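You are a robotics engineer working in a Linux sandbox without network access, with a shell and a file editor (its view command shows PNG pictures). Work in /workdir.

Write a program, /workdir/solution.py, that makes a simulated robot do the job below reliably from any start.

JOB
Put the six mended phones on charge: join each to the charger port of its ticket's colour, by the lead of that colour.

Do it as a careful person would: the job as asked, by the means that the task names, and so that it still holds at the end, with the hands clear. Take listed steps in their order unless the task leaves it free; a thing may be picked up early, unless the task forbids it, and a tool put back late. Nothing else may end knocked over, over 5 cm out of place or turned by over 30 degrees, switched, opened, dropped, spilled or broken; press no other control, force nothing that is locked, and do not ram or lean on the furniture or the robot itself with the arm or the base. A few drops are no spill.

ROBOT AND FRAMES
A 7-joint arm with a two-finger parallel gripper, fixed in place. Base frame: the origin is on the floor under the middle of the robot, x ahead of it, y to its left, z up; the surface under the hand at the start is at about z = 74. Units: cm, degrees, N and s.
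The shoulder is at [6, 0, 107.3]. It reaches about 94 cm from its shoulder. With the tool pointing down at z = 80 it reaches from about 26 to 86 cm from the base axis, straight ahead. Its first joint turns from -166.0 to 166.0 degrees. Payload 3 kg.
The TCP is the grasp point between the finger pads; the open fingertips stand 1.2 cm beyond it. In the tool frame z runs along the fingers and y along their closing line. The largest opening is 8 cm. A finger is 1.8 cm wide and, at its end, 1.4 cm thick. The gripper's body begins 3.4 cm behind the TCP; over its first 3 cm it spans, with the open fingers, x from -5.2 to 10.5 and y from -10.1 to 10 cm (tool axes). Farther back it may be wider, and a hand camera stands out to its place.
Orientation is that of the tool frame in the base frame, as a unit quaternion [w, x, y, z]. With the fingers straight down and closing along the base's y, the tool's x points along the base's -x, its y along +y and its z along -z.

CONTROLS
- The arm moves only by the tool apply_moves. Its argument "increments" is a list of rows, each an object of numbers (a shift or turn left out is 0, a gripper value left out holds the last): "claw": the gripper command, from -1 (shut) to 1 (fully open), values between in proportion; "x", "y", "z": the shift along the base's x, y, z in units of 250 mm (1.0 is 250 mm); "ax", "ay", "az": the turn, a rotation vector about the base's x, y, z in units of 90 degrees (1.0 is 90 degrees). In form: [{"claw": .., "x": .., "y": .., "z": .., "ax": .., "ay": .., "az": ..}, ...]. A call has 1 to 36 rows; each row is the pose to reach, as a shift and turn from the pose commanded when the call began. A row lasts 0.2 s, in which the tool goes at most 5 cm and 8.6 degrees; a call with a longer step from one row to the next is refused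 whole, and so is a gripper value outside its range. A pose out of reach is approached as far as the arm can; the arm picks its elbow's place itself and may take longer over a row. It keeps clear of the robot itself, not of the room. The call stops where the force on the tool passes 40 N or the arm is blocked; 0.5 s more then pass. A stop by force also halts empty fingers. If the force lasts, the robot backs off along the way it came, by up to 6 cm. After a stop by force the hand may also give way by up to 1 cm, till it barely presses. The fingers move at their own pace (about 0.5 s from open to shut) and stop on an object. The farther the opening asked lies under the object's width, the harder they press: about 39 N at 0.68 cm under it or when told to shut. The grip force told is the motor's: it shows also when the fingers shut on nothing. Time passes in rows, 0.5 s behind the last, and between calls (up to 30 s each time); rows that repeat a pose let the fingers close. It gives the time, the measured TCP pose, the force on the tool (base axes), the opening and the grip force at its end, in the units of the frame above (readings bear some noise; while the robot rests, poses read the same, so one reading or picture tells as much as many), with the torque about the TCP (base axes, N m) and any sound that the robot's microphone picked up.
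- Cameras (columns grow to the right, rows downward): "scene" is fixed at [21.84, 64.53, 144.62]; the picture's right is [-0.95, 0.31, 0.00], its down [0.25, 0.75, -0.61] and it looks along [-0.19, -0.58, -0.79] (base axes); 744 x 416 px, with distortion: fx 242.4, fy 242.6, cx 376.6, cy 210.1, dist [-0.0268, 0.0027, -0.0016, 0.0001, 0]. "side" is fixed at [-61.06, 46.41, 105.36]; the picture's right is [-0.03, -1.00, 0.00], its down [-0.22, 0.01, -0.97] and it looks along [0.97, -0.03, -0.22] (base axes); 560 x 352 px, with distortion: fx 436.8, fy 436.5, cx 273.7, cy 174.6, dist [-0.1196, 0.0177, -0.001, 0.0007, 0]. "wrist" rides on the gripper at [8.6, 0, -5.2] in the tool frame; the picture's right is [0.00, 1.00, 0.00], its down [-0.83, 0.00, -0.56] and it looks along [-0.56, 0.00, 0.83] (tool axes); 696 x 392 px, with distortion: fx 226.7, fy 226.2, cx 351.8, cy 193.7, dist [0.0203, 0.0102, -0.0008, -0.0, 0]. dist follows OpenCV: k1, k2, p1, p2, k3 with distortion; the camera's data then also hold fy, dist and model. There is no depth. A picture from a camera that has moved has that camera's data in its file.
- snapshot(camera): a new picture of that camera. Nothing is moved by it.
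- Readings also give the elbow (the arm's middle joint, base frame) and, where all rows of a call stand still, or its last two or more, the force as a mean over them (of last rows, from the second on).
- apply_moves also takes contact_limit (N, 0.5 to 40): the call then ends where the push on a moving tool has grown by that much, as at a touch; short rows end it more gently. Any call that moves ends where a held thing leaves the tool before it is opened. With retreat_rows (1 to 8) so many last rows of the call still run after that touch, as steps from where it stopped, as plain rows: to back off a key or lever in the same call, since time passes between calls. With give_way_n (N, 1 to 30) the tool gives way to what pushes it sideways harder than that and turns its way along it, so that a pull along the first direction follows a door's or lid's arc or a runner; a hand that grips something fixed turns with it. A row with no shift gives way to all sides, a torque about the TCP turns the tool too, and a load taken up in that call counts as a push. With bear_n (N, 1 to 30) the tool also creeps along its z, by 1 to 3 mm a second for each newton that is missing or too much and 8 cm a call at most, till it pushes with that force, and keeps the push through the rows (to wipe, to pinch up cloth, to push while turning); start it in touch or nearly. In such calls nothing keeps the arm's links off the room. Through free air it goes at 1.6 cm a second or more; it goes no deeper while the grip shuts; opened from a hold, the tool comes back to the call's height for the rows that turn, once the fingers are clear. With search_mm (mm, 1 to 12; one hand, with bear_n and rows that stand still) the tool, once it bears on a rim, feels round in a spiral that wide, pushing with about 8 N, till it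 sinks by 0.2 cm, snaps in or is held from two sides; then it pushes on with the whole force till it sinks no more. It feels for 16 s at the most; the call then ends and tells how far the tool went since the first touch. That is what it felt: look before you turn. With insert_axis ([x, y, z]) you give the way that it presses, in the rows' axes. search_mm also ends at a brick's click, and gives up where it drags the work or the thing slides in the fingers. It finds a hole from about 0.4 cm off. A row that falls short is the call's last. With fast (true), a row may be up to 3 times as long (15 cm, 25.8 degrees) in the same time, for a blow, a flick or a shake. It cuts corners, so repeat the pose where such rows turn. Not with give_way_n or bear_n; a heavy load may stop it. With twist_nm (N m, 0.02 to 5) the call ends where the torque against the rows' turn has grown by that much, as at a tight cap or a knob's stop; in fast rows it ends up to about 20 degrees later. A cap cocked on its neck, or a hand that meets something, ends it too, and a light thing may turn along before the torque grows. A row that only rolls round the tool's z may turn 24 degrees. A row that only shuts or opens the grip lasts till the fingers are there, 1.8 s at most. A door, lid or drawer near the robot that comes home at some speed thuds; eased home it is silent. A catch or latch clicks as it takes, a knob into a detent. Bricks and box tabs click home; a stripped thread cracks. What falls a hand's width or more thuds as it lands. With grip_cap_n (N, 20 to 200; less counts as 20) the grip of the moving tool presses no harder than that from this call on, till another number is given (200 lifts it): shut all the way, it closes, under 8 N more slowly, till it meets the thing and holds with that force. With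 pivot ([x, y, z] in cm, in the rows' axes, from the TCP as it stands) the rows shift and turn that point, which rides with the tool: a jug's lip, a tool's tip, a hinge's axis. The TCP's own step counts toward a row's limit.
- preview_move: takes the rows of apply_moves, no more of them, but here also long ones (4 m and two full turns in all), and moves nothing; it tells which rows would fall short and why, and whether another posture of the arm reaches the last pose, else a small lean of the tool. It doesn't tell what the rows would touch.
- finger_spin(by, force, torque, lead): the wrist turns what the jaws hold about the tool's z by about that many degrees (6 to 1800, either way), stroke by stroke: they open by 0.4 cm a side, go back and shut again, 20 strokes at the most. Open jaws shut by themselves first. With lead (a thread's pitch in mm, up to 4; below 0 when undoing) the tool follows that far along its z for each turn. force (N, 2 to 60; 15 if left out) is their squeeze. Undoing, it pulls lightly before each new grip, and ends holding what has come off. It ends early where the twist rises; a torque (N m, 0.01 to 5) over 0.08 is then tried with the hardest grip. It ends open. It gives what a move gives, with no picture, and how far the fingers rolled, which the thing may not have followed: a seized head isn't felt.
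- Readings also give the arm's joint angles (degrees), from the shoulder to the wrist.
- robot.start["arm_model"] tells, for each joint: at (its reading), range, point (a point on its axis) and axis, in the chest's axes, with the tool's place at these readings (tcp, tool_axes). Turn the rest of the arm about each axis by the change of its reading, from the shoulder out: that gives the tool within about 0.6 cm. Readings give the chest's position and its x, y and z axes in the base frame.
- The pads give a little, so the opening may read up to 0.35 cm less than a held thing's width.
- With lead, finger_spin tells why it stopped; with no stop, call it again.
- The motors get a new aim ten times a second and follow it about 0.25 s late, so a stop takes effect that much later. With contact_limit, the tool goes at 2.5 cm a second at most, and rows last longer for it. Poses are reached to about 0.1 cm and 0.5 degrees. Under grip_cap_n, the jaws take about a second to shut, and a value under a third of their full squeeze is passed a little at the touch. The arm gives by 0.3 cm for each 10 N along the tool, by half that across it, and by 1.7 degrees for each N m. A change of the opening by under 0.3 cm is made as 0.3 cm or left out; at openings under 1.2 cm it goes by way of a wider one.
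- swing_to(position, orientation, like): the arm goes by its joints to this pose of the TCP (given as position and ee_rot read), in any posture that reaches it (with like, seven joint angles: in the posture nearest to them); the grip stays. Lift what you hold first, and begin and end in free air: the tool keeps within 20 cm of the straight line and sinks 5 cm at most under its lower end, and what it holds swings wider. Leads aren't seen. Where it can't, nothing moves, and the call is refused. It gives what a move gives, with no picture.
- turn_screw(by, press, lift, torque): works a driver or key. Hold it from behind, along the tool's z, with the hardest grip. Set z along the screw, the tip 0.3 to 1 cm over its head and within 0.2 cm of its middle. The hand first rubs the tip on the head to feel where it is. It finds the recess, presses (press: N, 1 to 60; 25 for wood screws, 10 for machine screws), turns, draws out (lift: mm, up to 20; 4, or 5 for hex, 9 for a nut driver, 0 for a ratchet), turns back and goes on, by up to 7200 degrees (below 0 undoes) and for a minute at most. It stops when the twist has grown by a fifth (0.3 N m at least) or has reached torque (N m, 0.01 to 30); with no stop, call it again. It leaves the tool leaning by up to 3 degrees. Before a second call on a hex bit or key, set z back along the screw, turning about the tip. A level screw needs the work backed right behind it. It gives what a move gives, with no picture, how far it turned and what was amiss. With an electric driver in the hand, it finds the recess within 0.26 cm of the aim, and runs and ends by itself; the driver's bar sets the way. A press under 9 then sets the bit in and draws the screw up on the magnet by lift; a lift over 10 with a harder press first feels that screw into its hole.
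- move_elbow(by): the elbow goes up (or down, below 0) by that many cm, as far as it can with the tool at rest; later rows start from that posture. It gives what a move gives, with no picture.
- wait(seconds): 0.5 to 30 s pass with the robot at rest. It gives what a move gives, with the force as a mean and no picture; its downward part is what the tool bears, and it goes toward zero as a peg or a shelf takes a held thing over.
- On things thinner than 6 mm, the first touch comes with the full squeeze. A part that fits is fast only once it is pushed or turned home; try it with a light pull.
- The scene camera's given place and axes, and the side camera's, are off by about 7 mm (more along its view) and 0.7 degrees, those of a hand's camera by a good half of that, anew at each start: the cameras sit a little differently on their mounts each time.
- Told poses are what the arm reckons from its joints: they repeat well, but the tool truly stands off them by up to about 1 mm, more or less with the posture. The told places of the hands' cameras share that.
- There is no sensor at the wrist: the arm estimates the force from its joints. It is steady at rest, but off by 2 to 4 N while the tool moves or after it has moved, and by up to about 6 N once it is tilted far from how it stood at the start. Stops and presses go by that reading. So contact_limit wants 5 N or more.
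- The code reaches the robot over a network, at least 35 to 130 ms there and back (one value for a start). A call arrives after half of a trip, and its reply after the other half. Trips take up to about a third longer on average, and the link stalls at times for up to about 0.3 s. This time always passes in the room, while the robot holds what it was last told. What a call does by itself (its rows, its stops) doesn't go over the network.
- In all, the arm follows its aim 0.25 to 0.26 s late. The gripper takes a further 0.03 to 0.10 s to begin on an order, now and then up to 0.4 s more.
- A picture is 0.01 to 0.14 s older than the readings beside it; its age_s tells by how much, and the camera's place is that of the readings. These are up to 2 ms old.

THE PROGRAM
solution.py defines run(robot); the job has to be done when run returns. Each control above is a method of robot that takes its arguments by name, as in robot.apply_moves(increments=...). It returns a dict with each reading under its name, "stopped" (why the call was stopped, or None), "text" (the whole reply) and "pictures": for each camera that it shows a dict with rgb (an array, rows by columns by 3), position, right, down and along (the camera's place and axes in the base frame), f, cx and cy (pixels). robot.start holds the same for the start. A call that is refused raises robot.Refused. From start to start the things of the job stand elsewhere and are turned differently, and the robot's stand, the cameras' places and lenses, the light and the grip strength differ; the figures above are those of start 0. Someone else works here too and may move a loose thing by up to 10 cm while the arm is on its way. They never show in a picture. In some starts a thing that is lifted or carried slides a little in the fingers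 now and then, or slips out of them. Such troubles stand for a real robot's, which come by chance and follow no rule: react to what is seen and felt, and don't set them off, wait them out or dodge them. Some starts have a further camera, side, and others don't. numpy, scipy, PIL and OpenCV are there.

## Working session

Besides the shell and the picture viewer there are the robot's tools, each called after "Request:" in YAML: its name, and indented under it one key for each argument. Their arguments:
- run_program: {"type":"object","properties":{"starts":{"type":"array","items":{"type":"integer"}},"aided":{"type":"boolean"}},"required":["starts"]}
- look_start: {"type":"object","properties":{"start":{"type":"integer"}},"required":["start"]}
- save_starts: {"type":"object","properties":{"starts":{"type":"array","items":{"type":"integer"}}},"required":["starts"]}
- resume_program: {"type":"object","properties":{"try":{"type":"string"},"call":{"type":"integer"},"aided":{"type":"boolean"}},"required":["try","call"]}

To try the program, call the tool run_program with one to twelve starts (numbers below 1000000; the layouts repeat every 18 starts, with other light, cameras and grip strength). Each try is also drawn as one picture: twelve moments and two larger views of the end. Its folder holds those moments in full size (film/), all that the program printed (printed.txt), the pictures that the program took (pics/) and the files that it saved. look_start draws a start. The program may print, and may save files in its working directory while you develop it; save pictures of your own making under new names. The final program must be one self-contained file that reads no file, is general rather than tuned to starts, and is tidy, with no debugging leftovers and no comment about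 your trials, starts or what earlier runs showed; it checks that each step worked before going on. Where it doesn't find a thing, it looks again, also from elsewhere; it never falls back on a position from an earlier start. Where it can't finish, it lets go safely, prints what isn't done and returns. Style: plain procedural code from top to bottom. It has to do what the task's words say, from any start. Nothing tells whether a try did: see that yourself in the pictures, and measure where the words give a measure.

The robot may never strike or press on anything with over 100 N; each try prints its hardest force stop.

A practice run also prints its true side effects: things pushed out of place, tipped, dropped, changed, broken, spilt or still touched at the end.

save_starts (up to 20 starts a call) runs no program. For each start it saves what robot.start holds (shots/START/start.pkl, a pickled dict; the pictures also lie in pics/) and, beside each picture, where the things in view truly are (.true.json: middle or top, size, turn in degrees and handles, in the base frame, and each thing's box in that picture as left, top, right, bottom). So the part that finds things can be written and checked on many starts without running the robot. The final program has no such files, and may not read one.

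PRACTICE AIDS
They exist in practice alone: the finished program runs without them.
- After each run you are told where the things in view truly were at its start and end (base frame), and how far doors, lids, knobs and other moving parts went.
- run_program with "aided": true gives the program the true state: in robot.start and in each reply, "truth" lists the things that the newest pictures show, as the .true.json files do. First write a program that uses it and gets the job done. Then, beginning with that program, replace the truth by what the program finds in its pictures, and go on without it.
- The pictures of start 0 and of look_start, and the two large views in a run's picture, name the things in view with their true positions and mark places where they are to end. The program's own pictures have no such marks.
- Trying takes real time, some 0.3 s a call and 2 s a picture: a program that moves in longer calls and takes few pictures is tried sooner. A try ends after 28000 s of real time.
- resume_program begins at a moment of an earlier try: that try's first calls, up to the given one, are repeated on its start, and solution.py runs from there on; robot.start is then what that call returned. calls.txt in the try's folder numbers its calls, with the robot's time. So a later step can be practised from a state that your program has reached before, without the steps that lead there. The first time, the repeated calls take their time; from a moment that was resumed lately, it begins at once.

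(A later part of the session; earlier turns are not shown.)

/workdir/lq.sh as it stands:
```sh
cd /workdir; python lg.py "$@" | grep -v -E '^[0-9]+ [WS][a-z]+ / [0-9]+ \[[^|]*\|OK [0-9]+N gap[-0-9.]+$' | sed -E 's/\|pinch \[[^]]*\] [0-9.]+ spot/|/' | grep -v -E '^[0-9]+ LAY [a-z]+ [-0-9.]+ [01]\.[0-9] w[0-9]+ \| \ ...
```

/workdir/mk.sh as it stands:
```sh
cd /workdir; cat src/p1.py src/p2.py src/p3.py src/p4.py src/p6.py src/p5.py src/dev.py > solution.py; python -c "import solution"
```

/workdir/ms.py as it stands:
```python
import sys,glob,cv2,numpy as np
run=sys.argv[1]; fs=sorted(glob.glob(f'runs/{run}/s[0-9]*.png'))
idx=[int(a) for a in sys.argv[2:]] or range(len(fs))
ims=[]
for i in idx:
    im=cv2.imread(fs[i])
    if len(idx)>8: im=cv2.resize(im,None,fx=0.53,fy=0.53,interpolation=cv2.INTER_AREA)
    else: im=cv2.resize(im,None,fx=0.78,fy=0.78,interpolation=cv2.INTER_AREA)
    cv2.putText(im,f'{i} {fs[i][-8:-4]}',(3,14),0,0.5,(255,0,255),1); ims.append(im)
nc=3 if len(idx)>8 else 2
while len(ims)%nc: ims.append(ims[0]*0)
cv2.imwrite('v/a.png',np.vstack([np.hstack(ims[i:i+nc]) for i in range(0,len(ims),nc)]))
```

Request:
run_program:
  starts: [70,71,72,74,75,77,78,80,81,84]

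```text
start 70: the program ran to its end; ended at 1470 s after 1225 calls; force stops 0; side effects: none; picture: runs/030_start70/film.png
truly, at the start (base frame, cm): yellow lead middle [15.5, 50.6, 74.2]; wide yellow plug middle [21.8, 61.3, 74.4], turned -43.0 degrees; slim yellow plug middle [25.6, 57.8, 74.3], turned -43.0 degrees; red lead middle [-1.1, 69.5, 74.3]; wide red plug middle [6.7, 79.1, 74.4], turned -48.0 degrees; slim red plug middle [9.8, 75.4, 74.3], turned -51.0 degrees; green lead middle [22.1, 34.2, 74.3]; wide green plug middle [30.7, 42.3, 74.4], turned -62.0 degrees; slim green plug middle [34.0, 39.0, 74.3], turned -56.0 degrees; purple lead middle [4.9, 65.3, 74.2]; wide purple plug middle [16.7, 69.3, 74.4], turned -80.0 degrees; slim purple plug middle [17.2, 64.2, 74.3], turned -84.0 degrees; orange lead middle [42.5, 23.7, 74.2]; wide orange plug middle [43.2, 36.1, 74.4], turned -15.0 degrees; slim orange plug middle [48.2, 34.8, 74.3], turned -15.0 degrees; blue lead middle [20.8, 38.4, 74.3]
truly, at the end (base frame, cm): yellow lead middle [14.2, 66.5, 76.0]; wide yellow plug middle [30.9, 61.4, 76.4], turned -45.0 degrees; slim yellow plug middle [9.3, 83.1, 76.6], turned -45.0 degrees; red lead middle [13.8, 64.3, 75.1]; wide red plug middle [26.5, 65.8, 76.4], turned -45.0 degrees; slim red plug middle [15.3, 77.0, 76.6], turned -45.0 degrees; green lead middle [18.5, 57.9, 75.3]; wide green plug middle [33.1, 59.1, 76.4], turned 138.0 degrees; slim green plug middle [21.4, 70.9, 76.6], turned 135.0 degrees; purple lead middle [31.5, 43.9, 75.1]; wide purple plug middle [37.5, 54.7, 76.4], turned -43.0 degrees; slim purple plug middle [42.7, 49.7, 76.6], turned -45.0 degrees; orange lead middle [31.8, 46.9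, 75.0]; wide orange plug middle [28.6, 63.6, 76.4], turned -49.0 degrees; slim orange plug middle [48.7, 43.6, 76.6], turned -46.0 degrees; blue lead middle [38.4, 40.3, 75.8]
home 12 t 1470.1

start 71: the program ran to its end; ended at 1371 s after 1034 calls; force stops 0; side effects: none; picture: runs/030_start71/film.png
truly, at the start (base frame, cm): yellow lead middle [24.6, 40.5, 74.3]; wide yellow plug middle [33.9, 48.7, 74.4], turned -60.0 degrees; slim yellow plug middle [36.4, 44.2, 74.3], turned -62.0 degrees; red lead middle [9.3, 61.7, 74.2]; wide red plug middle [15.2, 72.6, 74.4], turned -41.0 degrees; slim red plug middle [19.1, 69.2, 74.3], turned -41.0 degrees; green lead middle [48.8, 16.8, 74.4]; wide green plug middle [48.9, 29.6, 74.4], turned -15.0 degrees; slim green plug middle [53.9, 27.6, 74.4], turned -10.0 degrees; purple lead middle [16.3, 41.7, 74.3]; wide purple plug middle [19.1, 54.3, 74.4], turned -22.0 degrees; slim purple plug middle [22.8, 51.6, 74.3], turned -23.0 degrees; orange lead middle [49.5, 19.2, 74.3]; wide orange plug middle [59.3, 26.8, 74.4], turned -59.0 degrees; slim orange plug middle [61.6, 22.2, 74.3], turned -64.0 degrees; blue lead middle [33.2, 28.8, 74.2]
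truly, at the end (base frame, cm): yellow lead middle [25.1, 56.1, 76.2]; wide yellow plug middle [41.5, 50.8, 76.4], turned -45.0 degrees; slim yellow plug middle [19.9, 72.4, 76.6], turned -44.0 degrees; red lead middle [24.2, 53.6, 75.1]; wide red plug middle [37.1, 55.2, 76.4], turned -46.0 degrees; slim red plug middle [26.0, 66.4, 76.6], turned -45.0 degrees; green lead middle [31.2, 46.6, 75.1]; wide green plug middle [43.6, 48.6, 76.3], turned -48.0 degrees; slim green plug middle [32.1, 60.3, 76.6], turned -44.0 degrees; purple lead middle [41.3, 34.3, 75.2]; wide purple plug middle [48.1, 44.1, 76.4], turned -43.0 degrees; slim purple plug middle [53.3, 39.1, 76.6], turned -45.0 degrees; orange lead middle [42.4, 36.2, 75.1]; wide orange plug middle [39.3, 52.9, 76.4], turned -46.0 degrees; slim orange plug middle [59.3, 33.0, 76.6], turned -46.0 degrees; blue lead middle [48.6, 29.7, 75.3]
home 12 t 1371.2

start 72: the program ran to its end; ended at 1340 s after 1060 calls; force stops 0; side effects: none; picture: runs/030_start72/film.png
truly, at the start (base frame, cm): yellow lead middle [13.6, 55.9, 74.2]; wide yellow plug middle [24.9, 61.3, 74.4], turned -77.0 degrees; slim yellow plug middle [26.0, 56.2, 74.3], turned -77.0 degrees; red lead middle [-4.4, 61.1, 74.3]; wide red plug middle [2.2, 71.4, 74.4], turned -41.0 degrees; slim red plug middle [6.0, 68.1, 74.3], turned -45.0 degrees; green lead middle [27.2, 32.8, 74.3]; wide green plug middle [37.1, 40.1, 74.5], turned -66.0 degrees; slim green plug middle [39.5, 35.2, 74.3], turned -65.0 degrees; purple lead middle [6.7, 62.3, 74.3]; wide purple plug middle [16.8, 69.3, 74.4], turned -65.0 degrees; slim purple plug middle [19.1, 64.6, 74.3], turned -65.0 degrees; orange lead middle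 [47.8, 19.9, 74.2]; wide orange plug middle [50.9, 31.9, 74.4], turned -27.0 degrees; slim orange plug middle [55.5, 29.6, 74.3], turned -27.0 degrees; blue lead middle [29.5, 38.5, 74.3]
truly, at the end (base frame, cm): yellow lead middle [17.9, 63.0, 76.1]; wide yellow plug middle [34.4, 57.8, 76.4], turned -45.0 degrees; slim yellow plug middle [12.9, 79.5, 76.6], turned -44.0 degrees; red lead middle [17.0, 61.1, 75.1]; wide red plug middle [30.0, 62.2, 76.4], turned -46.0 degrees; slim red plug middle [18.9, 73.5, 76.6], turned -44.0 degrees; green lead middle [23.7, 54.4, 75.2]; wide green plug middle [36.7, 55.5, 76.3], turned -41.0 degrees; slim green plug middle [25.0, 67.4, 76.6], turned -44.0 degrees; purple lead middle [35.0, 40.3, 75.1]; wide purple plug middle [41.0, 51.2, 76.4], turned -42.0 degrees; slim purple plug middle [46.2, 46.2, 76.6], turned -45.0 degrees; orange lead middle [35.4, 43.3, 75.0]; wide orange plug middle [32.1, 60.1, 76.4], turned -49.0 degrees; slim orange plug middle [52.3, 40.1, 76.6], turned -46.0 degrees; blue lead middle [41.5, 36.7, 75.4]
home 12 t 1340.3

start 74: the program ran to its end; ended at 1531 s after 1233 calls; force stops 0; side effects: none; picture: runs/030_start74/film.png
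truly, at the start (base frame, cm): yellow lead middle [19.7, 44.1, 74.3]; wide yellow plug middle [19.8, 56.5, 74.4], turned -13.0 degrees; slim yellow plug middle [24.9, 55.3, 74.3], turned -11.0 degrees; red lead middle [-4.8, 66.0, 74.4]; wide red plug middle [-1.6, 77.5, 74.4], turned -35.0 degrees; slim red plug middle [3.6, 75.8, 74.3], turned -31.0 degrees; green lead middle [30.1, 31.3, 74.2]; wide green plug middle [37.3, 41.4, 74.4], turned -48.0 degrees; slim green plug middle [40.8, 37.5, 74.3], turned -48.0 degrees; purple lead middle [-3.4, 61.4, 74.2]; wide purple plug middle [7.0, 68.6, 74.4], turned -67.0 degrees; slim purple plug middle [8.5, 63.5, 74.3], turned -65.0 degrees; orange lead middle [46.9, 16.1, 74.2]; wide orange plug middle [46.5, 28.6, 74.4], turned -10.0 degrees; slim orange plug middle [51.7, 27.6, 74.3], turned -10.0 degrees; blue lead middle [18.8, 41.5, 74.4]
truly, at the end (base frame, cm): yellow lead middle [10.9, 63.2, 76.1]; wide yellow plug middle [27.3, 57.9, 76.4], turned -46.0 degrees; slim yellow plug middle [5.7, 79.6, 76.6], turned -45.0 degrees; red lead middle [10.8, 60.8, 75.4]; wide red plug middle [22.9, 62.3, 76.4], turned -47.0 degrees; slim red plug middle [11.8, 73.5, 76.6], turned -44.0 degrees; green lead middle [15.1, 54.4, 75.6]; wide green plug middle [29.6, 55.5, 76.3], turned -41.0 degrees; slim green plug middle [17.9, 67.4, 76.6], turned 135.0 degrees; purple lead middle [28.8, 39.5, 75.1]; wide purple plug middle [34.0, 51.2, 76.4], turned -41.0 degrees; slim purple plug middle [39.1, 46.2, 76.6], turned -44.0 degrees; orange lead middle [28.4, 43.3, 75.0]; wide orange plug middle [25.1, 60.1, 76.4], turned -49.0 degrees; slim orange plug middle [45.1, 40.1, 76.6], turned -46.0 degrees; blue lead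 middle [34.9, 37.1, 75.7]
home 12 t 1531.4

start 75: the program ran to its end; ended at 1358 s after 1117 calls; force stops 0; side effects: none; picture: runs/030_start75/film.png
truly, at the start (base frame, cm): yellow lead middle [12.6, 51.3, 74.2]; wide yellow plug middle [22.6, 59.4, 74.4], turned -59.0 degrees; slim yellow plug middle [24.0, 54.8, 74.3], turned -63.0 degrees; red lead middle [5.8, 63.0, 74.3]; wide red plug middle [5.7, 75.5, 74.4], turned -11.0 degrees; slim red plug middle [10.7, 74.4, 74.3], turned -12.0 degrees; green lead middle [34.5, 25.6, 74.2]; wide green plug middle [37.4, 37.6, 74.4], turned -26.0 degrees; slim green plug middle [42.1, 35.4, 74.3], turned -26.0 degrees; purple lead middle [8.3, 57.1, 74.3]; wide purple plug middle [15.5, 67.2, 74.4], turned -44.0 degrees; slim purple plug middle [19.0, 63.4, 74.3], turned -48.0 degrees; orange lead middle [42.9, 23.6, 74.2]; wide orange plug middle [47.9, 35.0, 74.4], turned -36.0 degrees; slim orange plug middle [52.1, 31.9, 74.3], turned -36.0 degrees; blue lead middle [20.4, 47.2, 74.2]
truly, at the end (base frame, cm): yellow lead middle [17.8, 63.0, 76.2]; wide yellow plug middle [34.4, 57.9, 76.4], turned -45.0 degrees; slim yellow plug middle [12.8, 79.6, 76.6], turned -44.0 degrees; red lead middle [17.9, 59.8, 76.0]; wide red plug middle [30.0, 62.3, 76.4], turned -46.0 degrees; slim red plug middle [18.9, 73.5, 76.6], turned -44.0 degrees; green lead middle [22.1, 55.7, 76.2]; wide green plug middle [36.5, 55.7, 76.4], turned -49.0 degrees; slim green plug middle [24.9, 67.4, 76.6], turned -45.0 degrees; purple lead middle [35.0, 40.4, 75.1]; wide purple plug middle [41.0, 51.2, 76.4], turned -42.0 degrees; slim purple plug middle [46.2, 46.2, 76.6], turned -46.0 degrees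; orange lead middle [35.2, 43.3, 75.3]; wide orange plug middle [32.2, 60.0, 76.4], turned -46.0 degrees; slim orange plug middle [52.2, 40.2, 76.6], turned -46.0 degrees; blue lead middle [41.4, 36.8, 75.4]
home 12 t 1357.6

start 77: the program ran to its end; ended at 1343 s after 1008 calls; force stops 0; side effects: none; picture: runs/030_start77/film.png
truly, at the start (base frame, cm): yellow lead middle [15.7, 47.5, 74.3]; wide yellow plug middle [25.9, 54.6, 74.4], turned -66.0 degrees; slim yellow plug middle [27.9, 49.8, 74.3], turned -67.0 degrees; red lead middle [-5.3, 60.4, 74.2]; wide red plug middle [3.3, 69.4, 74.4], turned -56.0 degrees; slim red plug middle [6.2, 65.1, 74.3], turned -56.0 degrees; green lead middle [26.6, 21.3, 74.2]; wide green plug middle [31.9, 32.6, 74.4], turned -36.0 degrees; slim green plug middle [35.9, 29.4, 74.3], turned -40.0 degrees; purple lead middle [11.8, 51.6, 74.3]; wide purple plug middle [13.4, 63.7, 74.4], turned -20.0 degrees; slim purple plug middle [18.4, 62.4, 74.3], turned -19.0 degrees; orange lead middle [43.1, 12.1, 74.2]; wide orange plug middle [47.3, 23.9, 74.4], turned -32.0 degrees; slim orange plug middle [51.7, 21.1, 74.3], turned -32.0 degrees; blue lead middle [22.5, 31.0, 74.2]
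truly, at the end (base frame, cm): yellow lead middle [14.2, 59.4, 76.0]; wide yellow plug middle [30.9, 54.3, 76.4], turned -45.0 degrees; slim yellow plug middle [9.3, 76.0, 76.6], turned -44.0 degrees; red lead middle [13.6, 57.1, 75.1]; wide red plug middle [26.5, 58.7, 76.4], turned -46.0 degrees; slim red plug middle [15.4, 69.9, 76.6], turned -45.0 degrees; green lead middle [20.0, 50.9, 75.3]; wide green plug middle [33.1, 52.0, 76.4], turned -42.0 degrees; slim green plug middle [21.4, 63.9, 76.6], turned -45.0 degrees; purple lead middle [32.4, 36.0, 75.1]; wide purple plug middle [37.5, 47.7, 76.4], turned -43.0 degrees; slim purple plug middle [42.6, 42.7, 76.6], turned -45.0 degrees; orange lead middle [31.9, 39.8, 75.0]; wide orange plug middle [28.6, 56.5, 76.4], turned -49.0 degrees; slim orange plug middle [48.7, 36.5, 76.6], turned -46.0 degrees; blue lead middle [38.2, 33.1, 75.4]
home 12 t 1342.8

start 78: the program ran to its end; ended at 1379 s after 1072 calls; force stops 0; side effects: none; picture: runs/030_start78/film.png
truly, at the start (base frame, cm): yellow lead middle [12.7, 41.2, 74.2]; wide yellow plug middle [17.8, 52.0, 74.4], turned -44.0 degrees; slim yellow plug middle [22.5, 49.4, 74.3], turned -39.0 degrees; red lead middle [-10.0, 65.6, 74.2]; wide red plug middle [1.3, 70.8, 74.4], turned -77.0 degrees; slim red plug middle [2.4, 65.7, 74.3], turned -77.0 degrees; green lead middle [29.8, 24.9, 74.2]; wide green plug middle [38.0, 34.2, 74.4], turned -54.0 degrees; slim green plug middle [41.1, 30.0, 74.3], turned -54.0 degrees; purple lead middle [3.1, 39.1, 74.0]; wide purple plug middle [11.1, 49.9, 74.4], turned -45.0 degrees; slim purple plug middle [14.2, 42.9, 74.4], turned -50.0 degrees; orange lead middle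 [32.4, 12.0, 74.1]; wide orange plug middle [37.8, 23.2, 74.4], turned -38.0 degrees; slim orange plug middle [41.9, 19.9, 74.3], turned -38.0 degrees; blue lead middle [19.4, 34.1, 74.2]
truly, at the end (base frame, cm): yellow lead middle [14.3, 59.4, 76.1]; wide yellow plug middle [30.9, 54.3, 76.4], turned -45.0 degrees; slim yellow plug middle [9.3, 76.0, 76.6], turned -44.0 degrees; red lead middle [13.5, 57.2, 75.1]; wide red plug middle [26.5, 58.7, 76.4], turned -47.0 degrees; slim red plug middle [15.4, 69.9, 76.6], turned -44.0 degrees; green lead middle [20.3, 50.5, 75.1]; wide green plug middle [33.0, 52.1, 76.3], turned -47.0 degrees; slim green plug middle [21.4, 63.9, 76.6], turned -44.0 degrees; purple lead middle [31.5, 36.8, 75.1]; wide purple plug middle [37.5, 47.6, 76.4], turned -42.0 degrees; slim purple plug middle [42.6, 42.6, 76.6], turned -45.0 degrees; orange lead middle [31.8, 39.7, 75.1]; wide orange plug middle [28.7, 56.5, 76.4], turned -45.0 degrees; slim orange plug middle [48.7, 36.6, 76.6], turned -46.0 degrees; blue lead middle [38.1, 33.2, 75.3]
home 12 t 1379.1

start 80: the program ran to its end; ended at 1261 s after 1118 calls; force stops 0; side effects: none; picture: runs/030_start80/film.png
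truly, at the start (base frame, cm): yellow lead middle [12.0, 53.9, 74.2]; wide yellow plug middle [22.8, 60.3, 74.4], turned -66.0 degrees; slim yellow plug middle [24.2, 55.2, 74.3], turned -68.0 degrees; red lead middle [0.5, 64.3, 74.2]; wide red plug middle [2.4, 76.6, 74.4], turned -21.0 degrees; slim red plug middle [7.3, 74.7, 74.3], turned -21.0 degrees; green lead middle [25.1, 32.1, 74.3]; wide green plug middle [30.7, 43.2, 74.4], turned -39.0 degrees; slim green plug middle [34.7, 39.9, 74.3], turned -39.0 degrees; purple lead middle [5.4, 55.0, 74.3]; wide purple plug middle [8.1, 68.6, 74.4], turned -19.0 degrees; slim purple plug middle [12.4, 63.4, 74.4], turned -14.0 degrees; orange lead middle [38.9, 23.1, 74.2]; wide orange plug middle [45.3, 33.8, 74.4], turned -43.0 degrees; slim orange plug middle [49.1, 30.2, 74.3], turned -43.0 degrees; blue lead middle [30.0, 40.7, 74.2]
truly, at the end (base frame, cm): yellow lead middle [14.2, 66.4, 76.0]; wide yellow plug middle [30.9, 61.4, 76.4], turned -45.0 degrees; slim yellow plug middle [9.2, 83.0, 76.6], turned -44.0 degrees; red lead middle [13.5, 64.3, 75.1]; wide red plug middle [26.5, 65.8, 76.4], turned -45.0 degrees; slim red plug middle [15.3, 77.0, 76.6], turned -45.0 degrees; green lead middle [19.8, 58.6, 75.3]; wide green plug middle [33.1, 59.1, 76.3], turned -42.0 degrees; slim green plug middle [21.4, 71.0, 76.6], turned -44.0 degrees; purple lead middle [31.9, 43.4, 75.0]; wide purple plug middle [37.5, 54.7, 76.4], turned -43.0 degrees; slim purple plug middle [42.6, 49.7, 76.6], turned -44.0 degrees; orange lead middle [31.9, 46.8, 75.0]; wide orange plug middle [28.6, 63.6, 76.4], turned -48.0 degrees; slim orange plug middle [48.7, 43.7, 76.6], turned -46.0 degrees; blue lead middle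 [38.0, 40.3, 75.3]
home 12 t 1261.3

start 81: the program ran to its end; ended at 3598 s after 2782 calls; force stops 1, the hardest at 40 N; side effects: none; picture: runs/030_start81/film.png
truly, at the start (base frame, cm): yellow lead middle [12.0, 41.5, 74.2]; wide yellow plug middle [22.2, 48.6, 74.4], turned -67.0 degrees; slim yellow plug middle [24.2, 43.8, 74.3], turned -67.0 degrees; red lead middle [-7.9, 66.8, 74.2]; wide red plug middle [2.9, 73.0, 74.4], turned -72.0 degrees; slim red plug middle [4.5, 68.0, 74.3], turned -72.0 degrees; green lead middle [30.2, 19.2, 74.4]; wide green plug middle [34.6, 31.3, 74.4], turned -33.0 degrees; slim green plug middle [39.2, 27.3, 74.3], turned -31.0 degrees; purple lead middle [1.2, 48.8, 74.2]; wide purple plug middle [7.8, 59.3, 74.4], turned -44.0 degrees; slim purple plug middle [11.5, 55.6, 74.3], turned -44.0 degrees; orange lead middle [30.8, 16.6, 74.3]; wide orange plug middle [40.9, 23.8, 74.5], turned -59.0 degrees; slim orange plug middle [42.9, 19.0, 74.3], turned -63.0 degrees; blue lead middle [28.9, 31.5, 74.2]
truly, at the end (base frame, cm): yellow lead middle [14.6, 59.4, 75.9]; wide yellow plug middle [30.9, 54.2, 76.4], turned -42.0 degrees; slim yellow plug middle [9.3, 76.0, 76.6], turned -44.0 degrees; red lead middle [13.3, 57.3, 75.1]; wide red plug middle [26.4, 58.7, 76.4], turned -48.0 degrees; slim red plug middle [15.3, 70.0, 76.6], turned -45.0 degrees; green lead middle [20.1, 51.1, 75.2]; wide green plug middle [33.0, 52.2, 76.4], turned -49.0 degrees; slim green plug middle [21.4, 63.9, 76.6], turned -44.0 degrees; purple lead middle [32.8, 35.7, 75.0]; wide purple plug middle [37.5, 47.6, 76.4], turned -42.0 degrees; slim purple plug middle [42.6, 42.7, 76.6], turned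 -45.0 degrees; orange lead middle [34.0, 41.8, 75.9]; wide orange plug middle [28.7, 56.5, 76.5], turned -45.0 degrees; slim orange plug middle [48.7, 36.6, 76.6], turned -46.0 degrees; blue lead middle [37.4, 34.2, 75.3]
home 12 t 3598.3

start 84: the program ran to its end; ended at 1800 s after 1369 calls; force stops 0; side effects: none; picture: runs/030_start84/film.png
truly, at the start (base frame, cm): yellow lead middle [39.9, 8.6, 74.2]; wide yellow plug middle [52.2, 6.7, 74.4], turned -111.0 degrees; slim yellow plug middle [50.3, 1.8, 74.3], turned -111.0 degrees; red lead middle [30.2, 33.2, 74.2]; wide red plug middle [41.9, 28.9, 74.4], turned -122.0 degrees; slim red plug middle [39.1, 24.5, 74.3], turned -122.0 degrees; green lead middle [32.1, -16.9, 74.2]; wide green plug middle [43.2, -11.5, 74.4], turned -76.0 degrees; slim green plug middle [44.5, -16.5, 74.3], turned -76.0 degrees; purple lead middle [36.4, 21.3, 74.2]; wide purple plug middle [47.6, 15.9, 74.4], turned -128.0 degrees; slim purple plug middle [44.4, 11.8, 74.3], turned -128.0 degrees; orange lead middle [35.9, -38.5, 74.2]; wide orange plug middle [46.2, -31.5, 74.4], turned -68.0 degrees; slim orange plug middle [48.1, -36.3, 74.3], turned -68.0 degrees; blue lead middle [38.0, -6.6, 74.2]
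truly, at the end (base frame, cm): yellow lead middle [46.7, 17.0, 75.9]; wide yellow plug middle [55.2, 1.6, 76.4], turned -91.0 degrees; slim yellow plug middle [55.3, 32.2, 76.6], turned 90.0 degrees; red lead middle [45.0, 15.7, 75.0]; wide red plug middle [55.2, 7.8, 76.4], turned -93.0 degrees; slim red plug middle [55.3, 23.5, 76.6], turned -88.0 degrees; green lead middle [45.0, 6.8, 75.0]; wide green plug middle [55.2, -1.4, 76.4], turned -94.0 degrees; slim green plug middle [55.3, 15.0, 76.6], turned -88.0 degrees; purple lead middle [43.3, -12.0, 75.1]; wide purple plug middle [55.2, -7.8, 76.4], turned -88.0 degrees; slim purple plug middle [55.3, -15.0, 76.6], turned -90.0 degrees; orange lead middle [45.5, -9.3, 75.1]; wide orange plug middle [55.2, 4.6, 76.4], turned -89.0 degrees; slim orange plug middle [55.3, -23.5, 76.6], turned -93.0 degrees; blue lead middle [45.8, -17.5, 75.3]
home 12 t 1800.2
```

```bash
cd /workdir && rm -rf old/src_030 && cp -r src old/src_030 && W=200 sh lq.sh 030_start70 030_start71 030_start72 030_start74 030_start75 030_start77 030_start78 030_start80 030_start84 | sed -E 's/\|DP\[([^ ]+ [^ ]+)[^]]*\]?/|DP[\1]/'
```

```text
== 030_start70
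8 LAY green 32.5 0.1 w74 | [-25.9 -13.8] 174.0 off 7.7 c 3.7 90.0 |DRAW
9 LAY blue -32.5 0.1 w81 | [-31.7 -0.7] 31.0 off 5.0 c 0.7 DRAG
10 LAY blue -32.5 0.1 w88 | [-32.3 1.5] 93.0 off 3.0 c 0.2 90.0
SEAT Sy-5 Sr-5 Sg-4 Wr9 Wo10 Wy3 Wg9 Wb4 Wp7 Sp-3 So-7 Sb-7
== 030_start71
7 LAY purple -32.5 0.1 w67 | [-32.1 13.2] 19.0 off 4.4 c 0.5 90.0
12 Wyellow / 3 [-5.8 33.8 0.4] [-30 0 0] w105 |P2.28 e-2.75 h-0.8 |H dx0.40 dz0.03 p-6 r-2 s0.81 c0.0 g1.47 w |OK 17N gap0.01
14 Wblue / 2 [-9.2 -27.6 0.4] [0 0 0] w120 |P40.79 e3.5 h-0.2 |DP[0.8 0.8] 38.8 |drag [-16.9 -27.5] [-4.1 4.4 -0] 0.2
16 Wblue / 1 [-10.5 -21.9 0.4] [40 0 0] w137 |STOP[-2.72 -4.63 2.56] |landed 0.0 0.0 [-0.03 0 0.34] |STOP[-3.79 -5.3 2.27] |OK 19N gap-0.07
SEAT Sy-10 Sr-7 Sg-5 Wr7 Wo11 Wy9 Wg13 Wb7 Wp7 Sp-6 So-11 Sb-8
== 030_start72
2 LAY red 34.5 0.6 w28 | [-32.2 28.8] -176.0 off 4.2 c 0.5 90.0
3 Sred / 10 [-17.6 24.5 0.3] [-20 0 0] w35 |P1.78 e2.25 h-0.3 |OK 19N gap-0.11
12 Wblue / 4 [-9.5 -30 0.4] [-10 0 0] w104 |H dx0.06 dz-0.05 p-5 r-1 s0.76 c0.0 g1.46 w |OK 26N gap-0.07
13 Sblue / 3 [-9.9 -35.1 0.3] [-70 0 0] w112 |OK 13N gap-0.12 |UW 39 39
16 Wyellow / 1 [-7.9 35.5 0.4] [-20 0 0] w135 |STOP[-2.83 1.41 2.69] |landed 0.0 0.0 [-0.12 -0.1 0.45] |OK 22N gap-0.04
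SEAT Sy-1 Sr-5 Sg-6 Wr8 Wo11 Wy4 Wg14 Wb6 Wp8 Sp-5 So-10 Sb-4
== 030_start74
0 LAY red 35.0 0.8 w12 | [-22.2 25.7] -158.0 off 5.1 c 3.8 90.0
1 Sred / 12 [-18.2 25.3 0.3] [-20 0 0] w19 |P3.57 e2.5 h-0.3 |OK 18N gap-0.03
3 Worange / 10 [-8.2 -32.7 0.4] [30 0 0] w35 |H dx-0.10 dz0.01 p-4 r-0 s0.74 c0.0 g1.5 w |OK 18N gap0.1
9 Sgreen / 6 [-8 34.7 0.3] [0 0 0] w81 |P6.22 e1.75 h-0.3 |DP[0.5 0.6] 4.2 |drag [-14.2 34.6] [-5.2 -3 -0] 0.2
13 Sblue / 4 [-16.2 -28.1 0.3] [30 0 0] w113 |I z0.57 p-1 r30 s0.65 |P43.64 e-2.75 h-0.91 |DP[1.0 1.1] 41.6 |drag [-
15 Sblue / 3 [-26.3 -20.3 0.6] [-130 0 90] w130 |I z0.63 p1 r89 s0.92 REV |G0.61 |put down [-7.6 -30.8 0] |rolled 38
16 Sblue / 3 [-9.1 -28.8 0.3] [-70 0 0] w137 |H dx0.22 dz-0.03 p-2 r-0 s0.72 c0.0 g1.12 w |OK 16N gap-0.21
19 Wyellow / 1 [-8.8 38.2 0.4] [0 0 0] w160 |STOP[-2.76 1.38 2.64] |landed 0.0 0.0 [-0.01 -0.05 0.47] |STOP[-3.85 0.66 2.16] |OK 26N gap0.02
SEAT Sy-10 Sr-7 Sg-7 Wr6 Wo10 Wy7 Wg10 Wb5 Wp7 Sp-5 So-9 Sb-7
== 030_start75
11 Spurple / 5 [-8.8 -35.6 0.3] [-60 0 0] w96 |H dx0.24 dz0.01 p1 r-0 s0.76 c0.0 g1.12 w |OK 15N gap-0.34
SEAT Sy-9 Sr-7 Sg-7 Wr6 Wo10 Wy6 Wg9 Wb5 Wp7 Sp-6 So-12 Sb-9
== 030_start77
2 LAY green 32.5 0.1 w30 | [-32.3 -22.3] -173.0 off 5.2 c 0.4 DRAG
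5 LAY purple -32.5 0.1 w53 | [-19.8 8.7] 28.0 off 5.7 c 3.1 -90.0
SEAT Sy-8 Sr-6 Sg-5 Wr7 Wo10 Wy2 Wg9 Wb5 Wp6 Sp-5 So-9 Sb-7
== 030_start78
0 LAY purple -32.5 0.2 w14 | [-32.3 13.7] -11.0 off 8.7 c 0.4 DRAG
15 Wblue / 2 [-9.4 -28.4 0.4] [-10 0 0] w129 |P30.92 e-2.75 h-0.2 |DP[0.3 0.4] 28.9 |drag [-14.7 -27.8] [-6 0.2 -0] 0.0
17 Wblue / 1 [-11 -23.9 0.4] [30 0 0] w146 |STOP[-2.63 -4.51 2.66] |landed 0.0 0.0 [-0.04 0.16 0.44] |OK 21N gap-0.05
SEAT Sy-6 Sr-5 Sg-7 Wr5 Wo8 Wy4 Wg12 Wb4 Wp8 Sp2 So-6 Sb-5
== 030_start80
7 LAY green 32.5 0.1 w70 | [-32.4 -18.3] 177.0 off 3.8 c 0.5 90.0
8 Sgreen / 6 [-15.8 23.2 0.3] [-20 0 0] w77 |H dx-0.04 dz-0.03 p2 r0 s0.42 c0.0 g1.12 w |OK 16N gap0.07
11 Wblue / 4 [-9.1 -30.4 0.4] [-10 0 0] w100 |FAIL 35N gap0.52 |STOP[-3.82 -5.37 2.29] |OK 19N gap-0.02
12 Sblue / 3 [-10.9 -35.2 0.3] [-70 0 0] w109 |STOP[-2.37 -32.21 2.66] |landed 0.0 0.0 [-0.03 0.02 0.32] |OK 13N gap0.13
15 Wyellow / 1 [-8.3 37.9 0.4] [0 0 0] w132 |landed 0.0 0.0 [-0.07 -0.07 0.24] |OK 18N gap-0.01
SEAT Sy8 Sr-9 Sg-7 Wr5 Wo8 Wy4 Wg12 Wb5 Wp6 Sp-7 So-11 Sb-7
== 030_start84
0 LAY red 32.0 0.1 w12 |UW -42 -39 | [-32 39.4] 5.0 off 2.4 c 0.5 90.0
2 Wred / 11 [-11.7 39.4 0.4] [40 0 0] w27 |H dx0.06 dz0.03 p-6 r-0 s0.76 c0.0 g1.5 w |FAIL 23N gap0.82 |FAIL 23N gap0.81 |FAIL 24N gap0.84 |put down [-11.6 -1 0]
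8 Sorange / 7 [-9.3 -26.6 0.3] [-70 0 0] w76 |H dx0.21 dz0.07 p1 r0 s0.63 c0.0 g1.15 w |OK 16N gap-0.52
13 Syellow / 4 [-8.2 33.8 0.3] [0 0 0] w114 |P9.39 e2.25 h-0.3 |DP[0.4 0.4] 7.4 |drag [-13.9 33.6] [-6 -0.6 -0] 0.0
17 Wblue / 2 [-8.7 -35.2 0.4] [10 0 0] w146 |P20.0 e-0.2 h-0.2 |DP[0.2 0.2] 18.0 |no grasp pose
18 Sblue / 2 [-10.7 -40.3 0.3] [0 0 0] w155 |P21.27 e1.0 h-0.3 |DP[0.1 0.1] 19.3 |no grasp pose
19 LAY blue -32.0 0.1 w164 |UW -49 -46 | [-30 -32.6] -114.0 off 0.8 c 0.1 -90.0
SEAT Sy-11 Sr-6 Sg-6 Wr6 Wo7 Wy2 Wg8 Wb-1 Wp4 Sp-5 So-11 Sb-7
```

```bash
cd /workdir && python lg.py 030_start81 | sed -E 's/\|DP\[([^ ]+ [^ ]+)[^]]*\]?/|DP[\1]/; s/\|pinch \[[^]]*\] [0-9.]+ spot/|/' | cut -c1-230
```

```text
== 030_start81
0 Sred / 12 [-10.1 29.7 0.3] [-30 0 0] w12 |OK 18N gap-0.05
1 Wred / 11 [-7 34.5 0.4] [10 0 0] w20 |OK 25N gap-0.05
2 LAY green 32.5 0.1 w28 | [-26.5 -26] -174.0 off 10.6 c 6.2 DRAG
3 LAY orange -32.0 0.1 w35 | [-32.5 -17.8] 57.0 off 0.5 c 0.1 90.0 |G0.0
4 LAY orange -32.0 0.1 w42 | [-32.6 -17] 55.0 off 0.6 c 0.2 90.0 |UW -35 -35
5 Worange / 10 [-20.7 -29.8 0.4] [-20 0 0] w49 |P43.91 e3.5 h-0.2 |DP[0.6 0.7] 41.9 |drag [-28 -27.2] [0.4 6 -0] 16.3
6 Sorange / 10 [-15.8 -31.9 0.6] [-20 0 90] w58 |I z0.47 p-0 r90 s0.95 |G0.62 |put down [-10.6 -24.4 0] |rolled -38 |UW -62 -38 |UW -39 -39
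7 LAY purple -32.0 0.1 w65 | [-32.5 15.9] 174.0 off 4.3 c 0.5 90.0
8 Wpurple / 10 [-9.7 -31.4 0.4] [10 0 0] w72 |OK 22N gap0.04
9 Spurple / 9 [-14.9 -40.4 0.3] [-70 0 0] w80 |P20.06 e-0.3 h-0.3 |DP[0.0 0.1] 18.1 |drag [-15.9 -38.1] [-2.4 5.5 -0] 0.0 |UW -71 -64 |UW -42 -42
10 Spurple / 9 [-17.1 -34.9 0.3] [-70 0 0] w89 |OK 19N gap-0.13
11 LAY orange -32.0 0.1 w97 | [-31.9 -18.4] -30.0 off 10.3 c 0.8 DRAG
12 LAY green 32.5 0.1 w104 | [-16.3 -28.8] 171.0 off 6.4 c 1.8 90.0
13 Sgreen / 8 [-14 26.9 0.3] [0 0 0] w111 |OK 15N gap-0.1
14 Wgreen / 7 [-15.5 35.9 0.4] [40 0 0] w119 |OK 19N gap-0.07
15 LAY yellow 32.5 0.1 w127 | [-32.3 8.8] 75.0 off 0.6 c 0.2 90.0
16 Syellow / 6 [-10.4 26.9 0.3] [0 0 0] w134 |OK 16N gap-0.25
17 Wyellow / 5 [-7.5 35.2 0.4] [-20 0 0] w142 |OK 31N gap-0.15
18 LAY orange -32.0 0.1 w150 | [-24.9 -25.1] 18.0 off 7.6 c 2.1 90.0 |STOP[-24.89 -25.36 0.4] |DRAW
19 Sorange / 4 [-8.4 -23.3 0.6] [40 0 90] w157 |I z0.58 p-0 r90 s0.95 |G0.62 |put down [-17.4 -23 0] |rolled 38
20 LAY blue -30.5 0.9 w164 | [-27.7 -12.3] 103.0 off 0.5 c 0.1 90.0 |G0.16
21 Wblue / 4 [-14.5 -25.8 0.4] [0 0 0] w171 |P37.51 e3.5 h-0.2 |DP[1.1 1.1] 35.5 |drag [-26.1 -24.4] [-0.7 6 -0] 14.6
22 Sblue / 4 [-15.2 -27.5 0.3] [0 0 0] w180 |STOP[-15.73 -27.46 0.89]
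23 LAY blue -30.0 0.7 w187 |no pinch [-33 -23.7 0.2]
24 LAY blue -29.5 0.8 w194 |no pinch [-33 -23.7 0.2]
25 LAY blue -30.0 0.7 w201 |no pinch [-33 -23.7 0.2]
26 Wblue / 4 [-16 -23.7 0.4] [-10 0 0] w208 |I z0.58 p5 r-1 s0.9 |P3.13 e2.75 h-0.2 |OK 17N gap0.09
27 Sblue / 3 [-15.2 -26.4 0.3] [-50 0 0] w216 |I z0.57 p8 r-6 s0.86 |OK 15N gap-0.16
28 Sorange / 2 [-17.4 -21.4 0.6] [50 0 90] w224 |I z0.56 p-7 r87 s0.49 |G0.39
29 LAY orange -32.5 7.9 w231 | [-27.5 -37.3] -79.0 off 3.9 c 0.4 -90.0
30 Worange / 2 [-18.4 -28.7 0.4] [0 0 0] w238 |I z0.75 p2 r24 s0.76 |P5.28 e3.0 h-0.2 |G0.36
31 Worange / 2 [-20.8 -28.1 0.4] [0 0 0] w245 |I z0.9 p1 r67 s0.89 |P3.2 e2.5 h-0.2 |G0.75 |put down [-12.8 -0.4 0] |rolled -38
32 LAY orange -32.5 7.9 w252 | [-27.3 -2.1] 61.0 off 7.3 c 10.4 90.0 |STOP[-27.26 -2.12 0.3]
33 Worange / 2 [-20.2 -32 0.4] [-20 0 0] w259 |I z0.9 p-0 r50 s0.93 |P22.45 e3.5 h-0.2 |DP[0.4 0.4] 20.4 |drag [-25.4 -29.9] [0.4 6 -0] 5.7
34 Sorange / 2 [-15.7 -34.5 0.6] [-20 0 90] w268 |I z0.71 p1 r-91 s0.92 |G0.6 |put down [-7 -32.2 0]
35 LAY orange -32.0 8.0 w275 | [-27.5 -34.8] -49.0 off 6.5 c 2.4 -90.0
36 Worange / 2 [-19.1 -30.3 0.4] [-20 0 0] w282 |I z1.13 p1 r51 s0.93 |P1.26 e-2.25 h-0.8 |STOP!1: the force on the tool passed[-19.93 -30.03 0.39] |G0.75 |put down [-12.4 -0.8 0] |rolled -38
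37 Worange / 2 [-9.5 -0.3 0.4] [20 0 0] w289 |I z0.91 p0 r49 s0.93 |G0.75 |put down [-18.4 0.8 0] |rolled -38
38 LAY orange -32.0 8.0 w296 | [-29.1 -10.1] 84.0 off 4.7 c 1.7 90.0
39 Sorange / 2 [-13.8 -31.6 0.6] [-10 0 90] w303 |I z0.65 p0 r86 s0.95 |G0.6 |put down [-8.6 -14.4 0] |rolled -38
40 Sorange / 2 [-26.7 -19.5 0.3] [30 0 0] w310 |I z0.96 p3 r75 s0.39 |P20.31 e-0.6 h-0.6 |DP[] 18.3]
41 Sorange / 2 [-26.6 -19.6 0.3] [-160 0 0] w319 |I z0.59 p-2 r63 s0.38 |I z1.12 p1 r81 s0.33 |P20.21 e-0.75 h-0.6 |DP[] 18.2]
42 Worange / 2 [-15.6 -28.7 0.4] [-70 0 0] w330 |I z0.69 p2 r11 s0.81 |G1.64
43 LAY orange -32.0 8.0 w337 |no pinch [-7.6 -14.5 0.2]
44 LAY orange -32.0 8.0 w344 |no pinch [-7.6 -14.5 0.2]
45 LAY orange -32.0 8.0 w351 |no pinch [-7.6 -14.5 0.2]
46 LAY orange -32.5 7.9 w358 |no pinch [-7.6 -14.5 0.2]
47 Sorange / 2 [-26.7 -19.6 0.3] [-160 0 0] w365 |I z0.94 p3 r84 s0.22 |I z0.98 p2 r60 s0.43 |P20.74 e-1.75 h-0.3 |DP[] 18.7]
48 Worange / 2 [-15.7 -28.7 0.4] [-70 0 0] w376 |I z0.88 p-1 r51 s0.92 |P0.82 e-2.25 h-0.2 |G0.75 |put down [-16.6 -5.8 0] |rolled -38
49 LAY orange -32.0 8.0 w383 | [-29.7 -4.5] 116.0 off 2.6 c 5.1 90.0
50 Sorange / 2 [-14.6 -32 0.3] [20 0 0] w390 |I z0.93 p-6 r-74 s0.57 |G0.75 |put down [-11.2 -14.8 0] |rolled 38
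51 Worange / 2 [-10.3 -14.2 0.8] [40 0 90] w397 |I z0.88 p1 r-90 s0.89 |P2.14 e2.25 h-0.2 |G0.75 |put down [-17.2 -5 0] |rolled -38
52 LAY orange -32.0 8.0 w404 | [-28.7 -12.3] 97.0 off 3.0 c 5.1 90.0
53 Worange / 2 [-15.5 -34.3 0.4] [0 0 0] w411 |I z0.86 p0 r-90 s0.89 |P2.25 e-2.5 h-0.2 |G0.75 |put down [-17.2 -5.2 0] |rolled 38
54 Sorange / 2 [-14.8 -5.6 0.3] [30 0 0] w418 |I z0.97 p-4 r102 s0.55 |G0.75 |put down [-9 -14.2 0] |rolled 38 |UW 47 42
55 LAY orange -32.0 8.0 w425 | [-27.7 -12.7] -14.0 off 3.4 c 1.7 90.0 |STOP[-27.75 -12.83 0.55]
56 Sorange / 2 [-15.4 -24.7 0.3] [30 0 0] w432 |OK 19N gap0.02
57 Worange / 1 [-13 -29.8 0.4] [-30 0 0] w440 |OK 19N gap0.05
SEAT Sy-9 Sr-7 Sg-7 Wr8 Wo6 Wy8 Wg9 Wb6 Wp7 Sp-4 So-9 Sb-5
```

```bash
cd /workdir && python ms.py 030_start81 0 3 4 5 6 7 11 13 19 21 28 30 33 36 40 43 50 56
```

```text
(no output)
```

View /workdir/v/a.png

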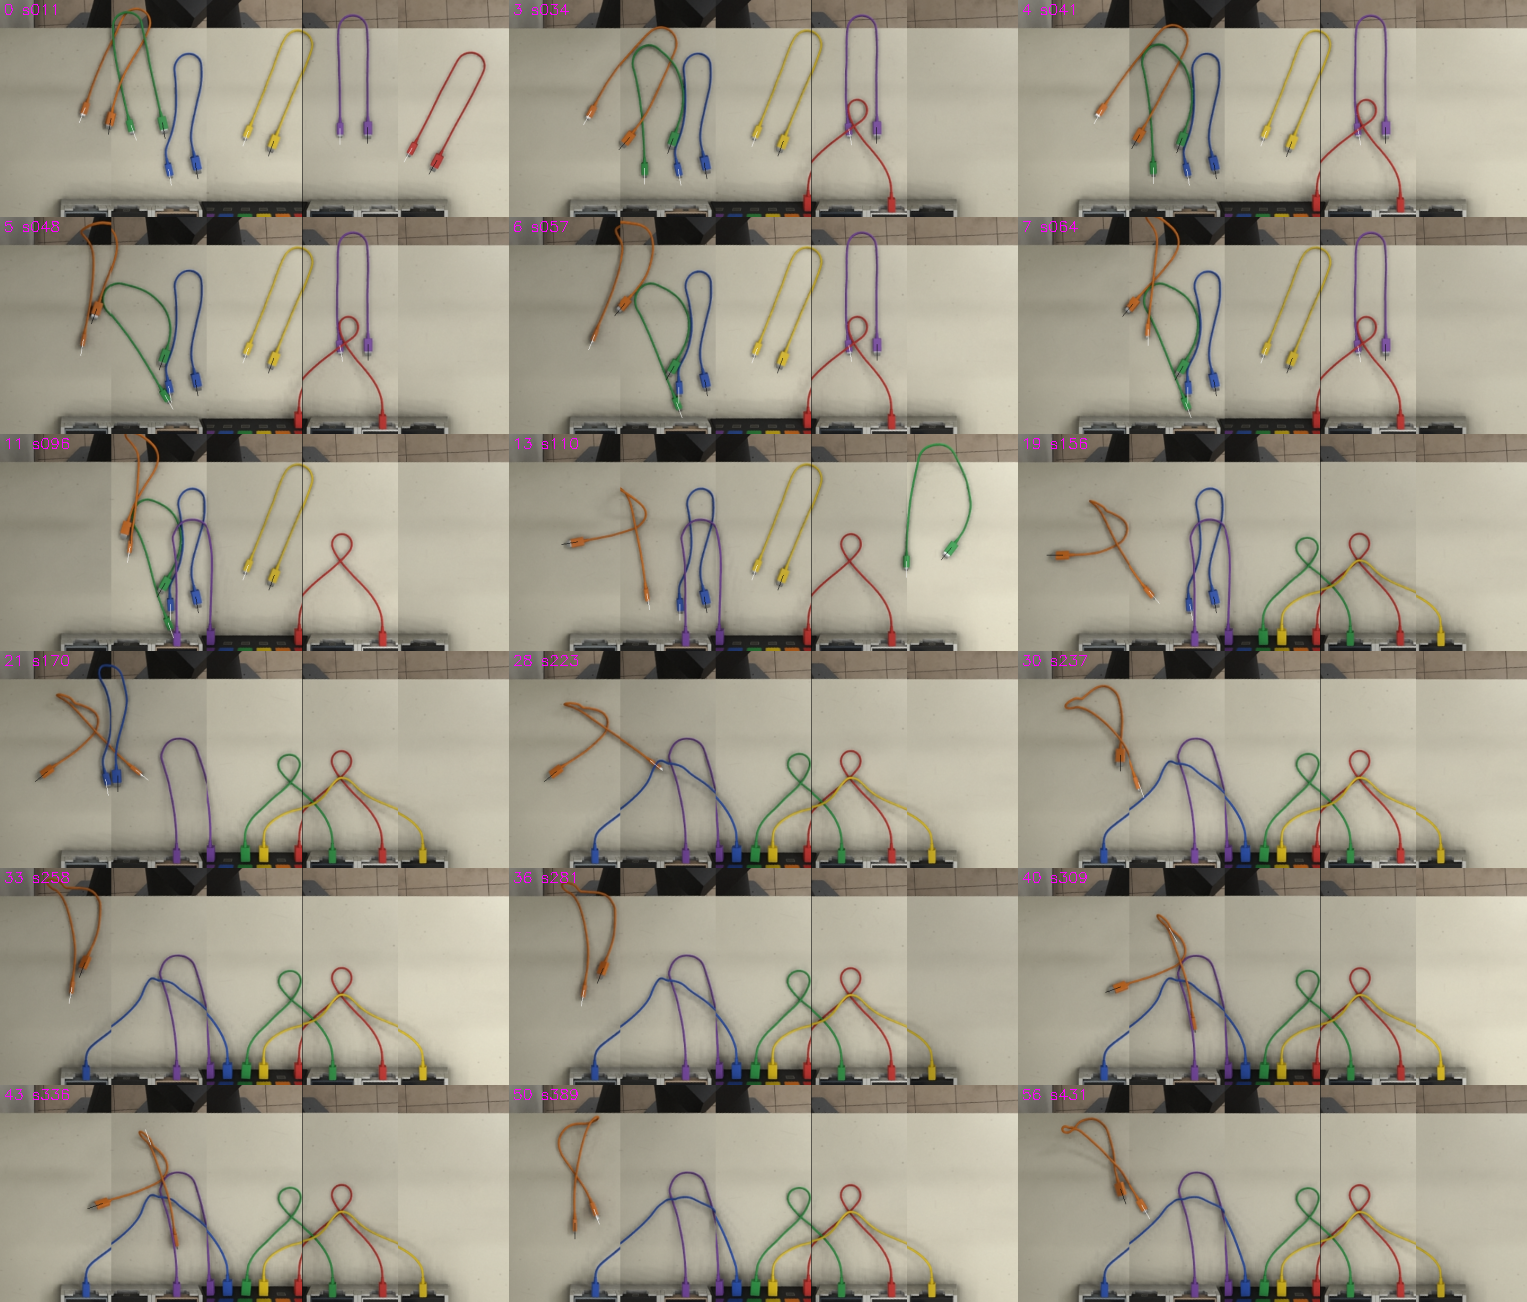

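```bash
cd /workdir && grep -A16 '^3 LAY' runs/030_start81/log.txt | cut -c1-200; T=$(grep '^4 LAY' runs/030_start81/log.txt | sed -E 's/.* t ([0-9.]+).*/\1/'); T2=$(grep '^5 ' runs/030_start81/log.txt | sed -E 's/.* t ([0-9.]+).*/\1/'); awk -v a=$T -v b=$T2 '($1>a&&$1<b-20)||(-$1>a&&-$1<b-20)' runs/030_start81/joints.txt; awk -v a=$T -v b=$T2 '$2>a&&$2<b-20&&$4!="preview_move"' runs/030_start81/calls.txt | tr '\n' ';'; python - <<'E'
import cv2,numpy as np
r='/workdir/runs/030_start81/'
im=[cv2.imread(r+f'w{n:03d}.png') for n in (42,43,49,50)]
cv2.imwrite('/workdir/v/a.png',np.vstack([np.hstack(im[:2]),np.hstack(im[2:])]))
E
cat mkres.py
```

```text
3 LAY orange -32.0 0.1 t 246.9 [w35] [w36]
  pinch [-32.6 -17.5] 0.3 spot [-32.5 -17.8] 57.0 off 0.5 c 0.1 90.0
  grip 0.0 [-32.55 -17.88   0.77] [-0.1  0.6 -1.5] [w37] [w38] [w39] [w40] [w41]
  costs {'o': 0.5, 'y': 6.4, 'g': 1.9, 'b': 15.4, 'p': 2.9}
4 LAY orange -32.0 0.1 t 288.7 [w42] [w43]
  pinch [-33.  -17.2] 0.3 spot [-32.6 -17. ] 55.0 off 0.6 c 0.2 90.0
  grip 0.21 [-32.65 -17.02   0.66] [ 0.6 -0.3 -4.8] [w44] [w45] [w46] [w47] [w48]
  UW -35 -35
  costs {'o': -27.9, 'y': 6.4, 'g': 12.2, 'b': 12.4, 'p': 0.0}
5 wide orange plug of 10 [-20.7 -29.8   0.4] [-20.   0.   0.] t 362.9 [w49] [w50]
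  inspect [-20.71 -29.76   0.44] [-19.   2.  -3.] [0.91 0.87] 0.8 [1.78, 1.19, 1.73, 1.64, 1.8]
  plan {'cost': 43.91, 'hold': -0.2, 'opening': 2.13, 'entry': 3.5, 'gap': 2.13, 'side': -0.15, 'squeeze': 200.0, 'draw_back': -2.5} way 1.0 [w51] [w52]
  drag plans [0.6, 0.7, 0.7, 0.7, 0.8, 0.8, 1.2, 1.6, 2.9, 3.6, 4.4, 7.2, 7.4, 10.1, 16.0, 23.0, 33.1, 47.6, 64.9, 81.6] 41.9
  drag [-28.  -27.2] [ 0.4  6.  -0. ] 16.3
  grip 0.26 [-28.02 -27.18   0.22] [ 0.5 -1.   0.6] [w53] [w54] [w55] [w56] [w57]
  costs {'o': -27.9, 'y': 6.4, 'g': 7.1, 'b': 12.4, 'p': 0.0}
6 slim orange plug of 10 [-15.8 -31.9   0.6] [-20.   0.  90.] t 424.5 [w58] [w59]
297.1 87.3 11.5 -0.1 133.1 -0.6 52.8 -4.2 -23.7 11.0 12.6 47.0 17.0 1.0
299.7 65.4 -2.5 -15.9 167.4 -0.8 29.8 -2.6 -29.6 -16.9 6.9 8.0 15.0 1.0
302.2 66.2 -0.8 -15.5 165.9 2.4 31.6 -30.6 -29.6 -16.3 6.5 35.0 14.0 9.0
304.4 66.2 1.9 -13.9 162.6 2.1 36.6 -52.0 -29.7 -15.7 6.2 59.0 13.0 17.0
308.5 70.2 7.5 -9.7 162.8 -30.7 40.6 -11.3 -32.6 -17.1 4.1 55.0 33.0 0.0
310.3 69.9 14.7 -9.9 160.9 -32.9 35.5 -8.6 -32.5 -17.1 1.1 55.0 33.0 0.0
311.9 69.9 15.9 -10.0 160.6 -33.3 34.7 -8.1 -32.6 -17.1 0.7 55.0 33.0 0.0
313.1 70.0 15.8 -9.8 160.7 -33.2 34.6 -8.0 -32.7 -17.0 0.7 56.0 33.0 0.0
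314.1 70.0 15.8 -9.8 160.7 -33.2 34.7 -8.0 -32.7 -17.0 0.7 56.0 33.0 0.0
316.1 70.0 15.8 -9.8 160.7 -33.2 34.6 -8.0 -32.7 -17.0 0.7 55.0 33.0 0.0
331.7 53.9 -26.7 -5.2 147.1 -2.8 59.6 -49.3 -18.0 -17.0 30.9 55.0 0.0 0.0
334.6 53.3 -25.2 -24.8 143.8 -11.9 59.9 -98.2 -18.0 -32.1 30.9 90.0 0.0 0.0
337.1 56.8 -8.8 -26.5 134.1 -4.9 53.9 -101.4 -10.5 -32.1 27.8 90.0 0.0 0.0
219 288.8 s snapshot;222 297.1 s apply_moves;223 299.7 s apply_moves;224 299.8 s snapshot;225 302.2 s apply_moves;226 304.4 s apply_moves;227 304.5 s snapshot;232 308.5 s apply_moves;233 310.3 s apply_moves;234 311.9 s apply_moves;235 313.1 s apply_moves;236 314.1 s apply_moves;237 316.1 s apply_moves;241 329.3 s apply_moves;242 331.7 s apply_moves;244 334.6 s apply_moves;246 337.1 s apply_moves;# usage: python mkres.py RUN N  -> builds solution.py resuming from the state at look N; prints the call before that snapshot
import sys,pickle,base64,os
run,n=sys.argv[1],int(sys.argv[2]); os.system('sh mk.sh')
st=pickle.load(open(f'runs/{run}/w{n:03d}.pkl','rb'))['state']
st.setdefault('on_top',[]); st.setdefault('goes',[0]*6); st.setdefault('span',32.2)
for a in sys.argv[3:]:
    k,v=a.split('='); st[k]=eval(v)
open('solution.py','a').write(f'''
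import base64
def run(robot):
    state.update(robot=robot, reading=robot.start, aim_in_base=hand_in_base(robot.start))
    state.update(pickle.loads(base64.b64decode({base64.b64encode(pickle.dumps(st))!r})))
    NUM[0]={n-1}
    join_leads()
    print('home', len(state["home"]), 't', state["reading"]["time_s"])
''')
snaps=[l.split()[0] for l in open(f'runs/{run}/calls.txt') if 'snapshot' in l]
print('call',int(snaps[n-1])-1)
```

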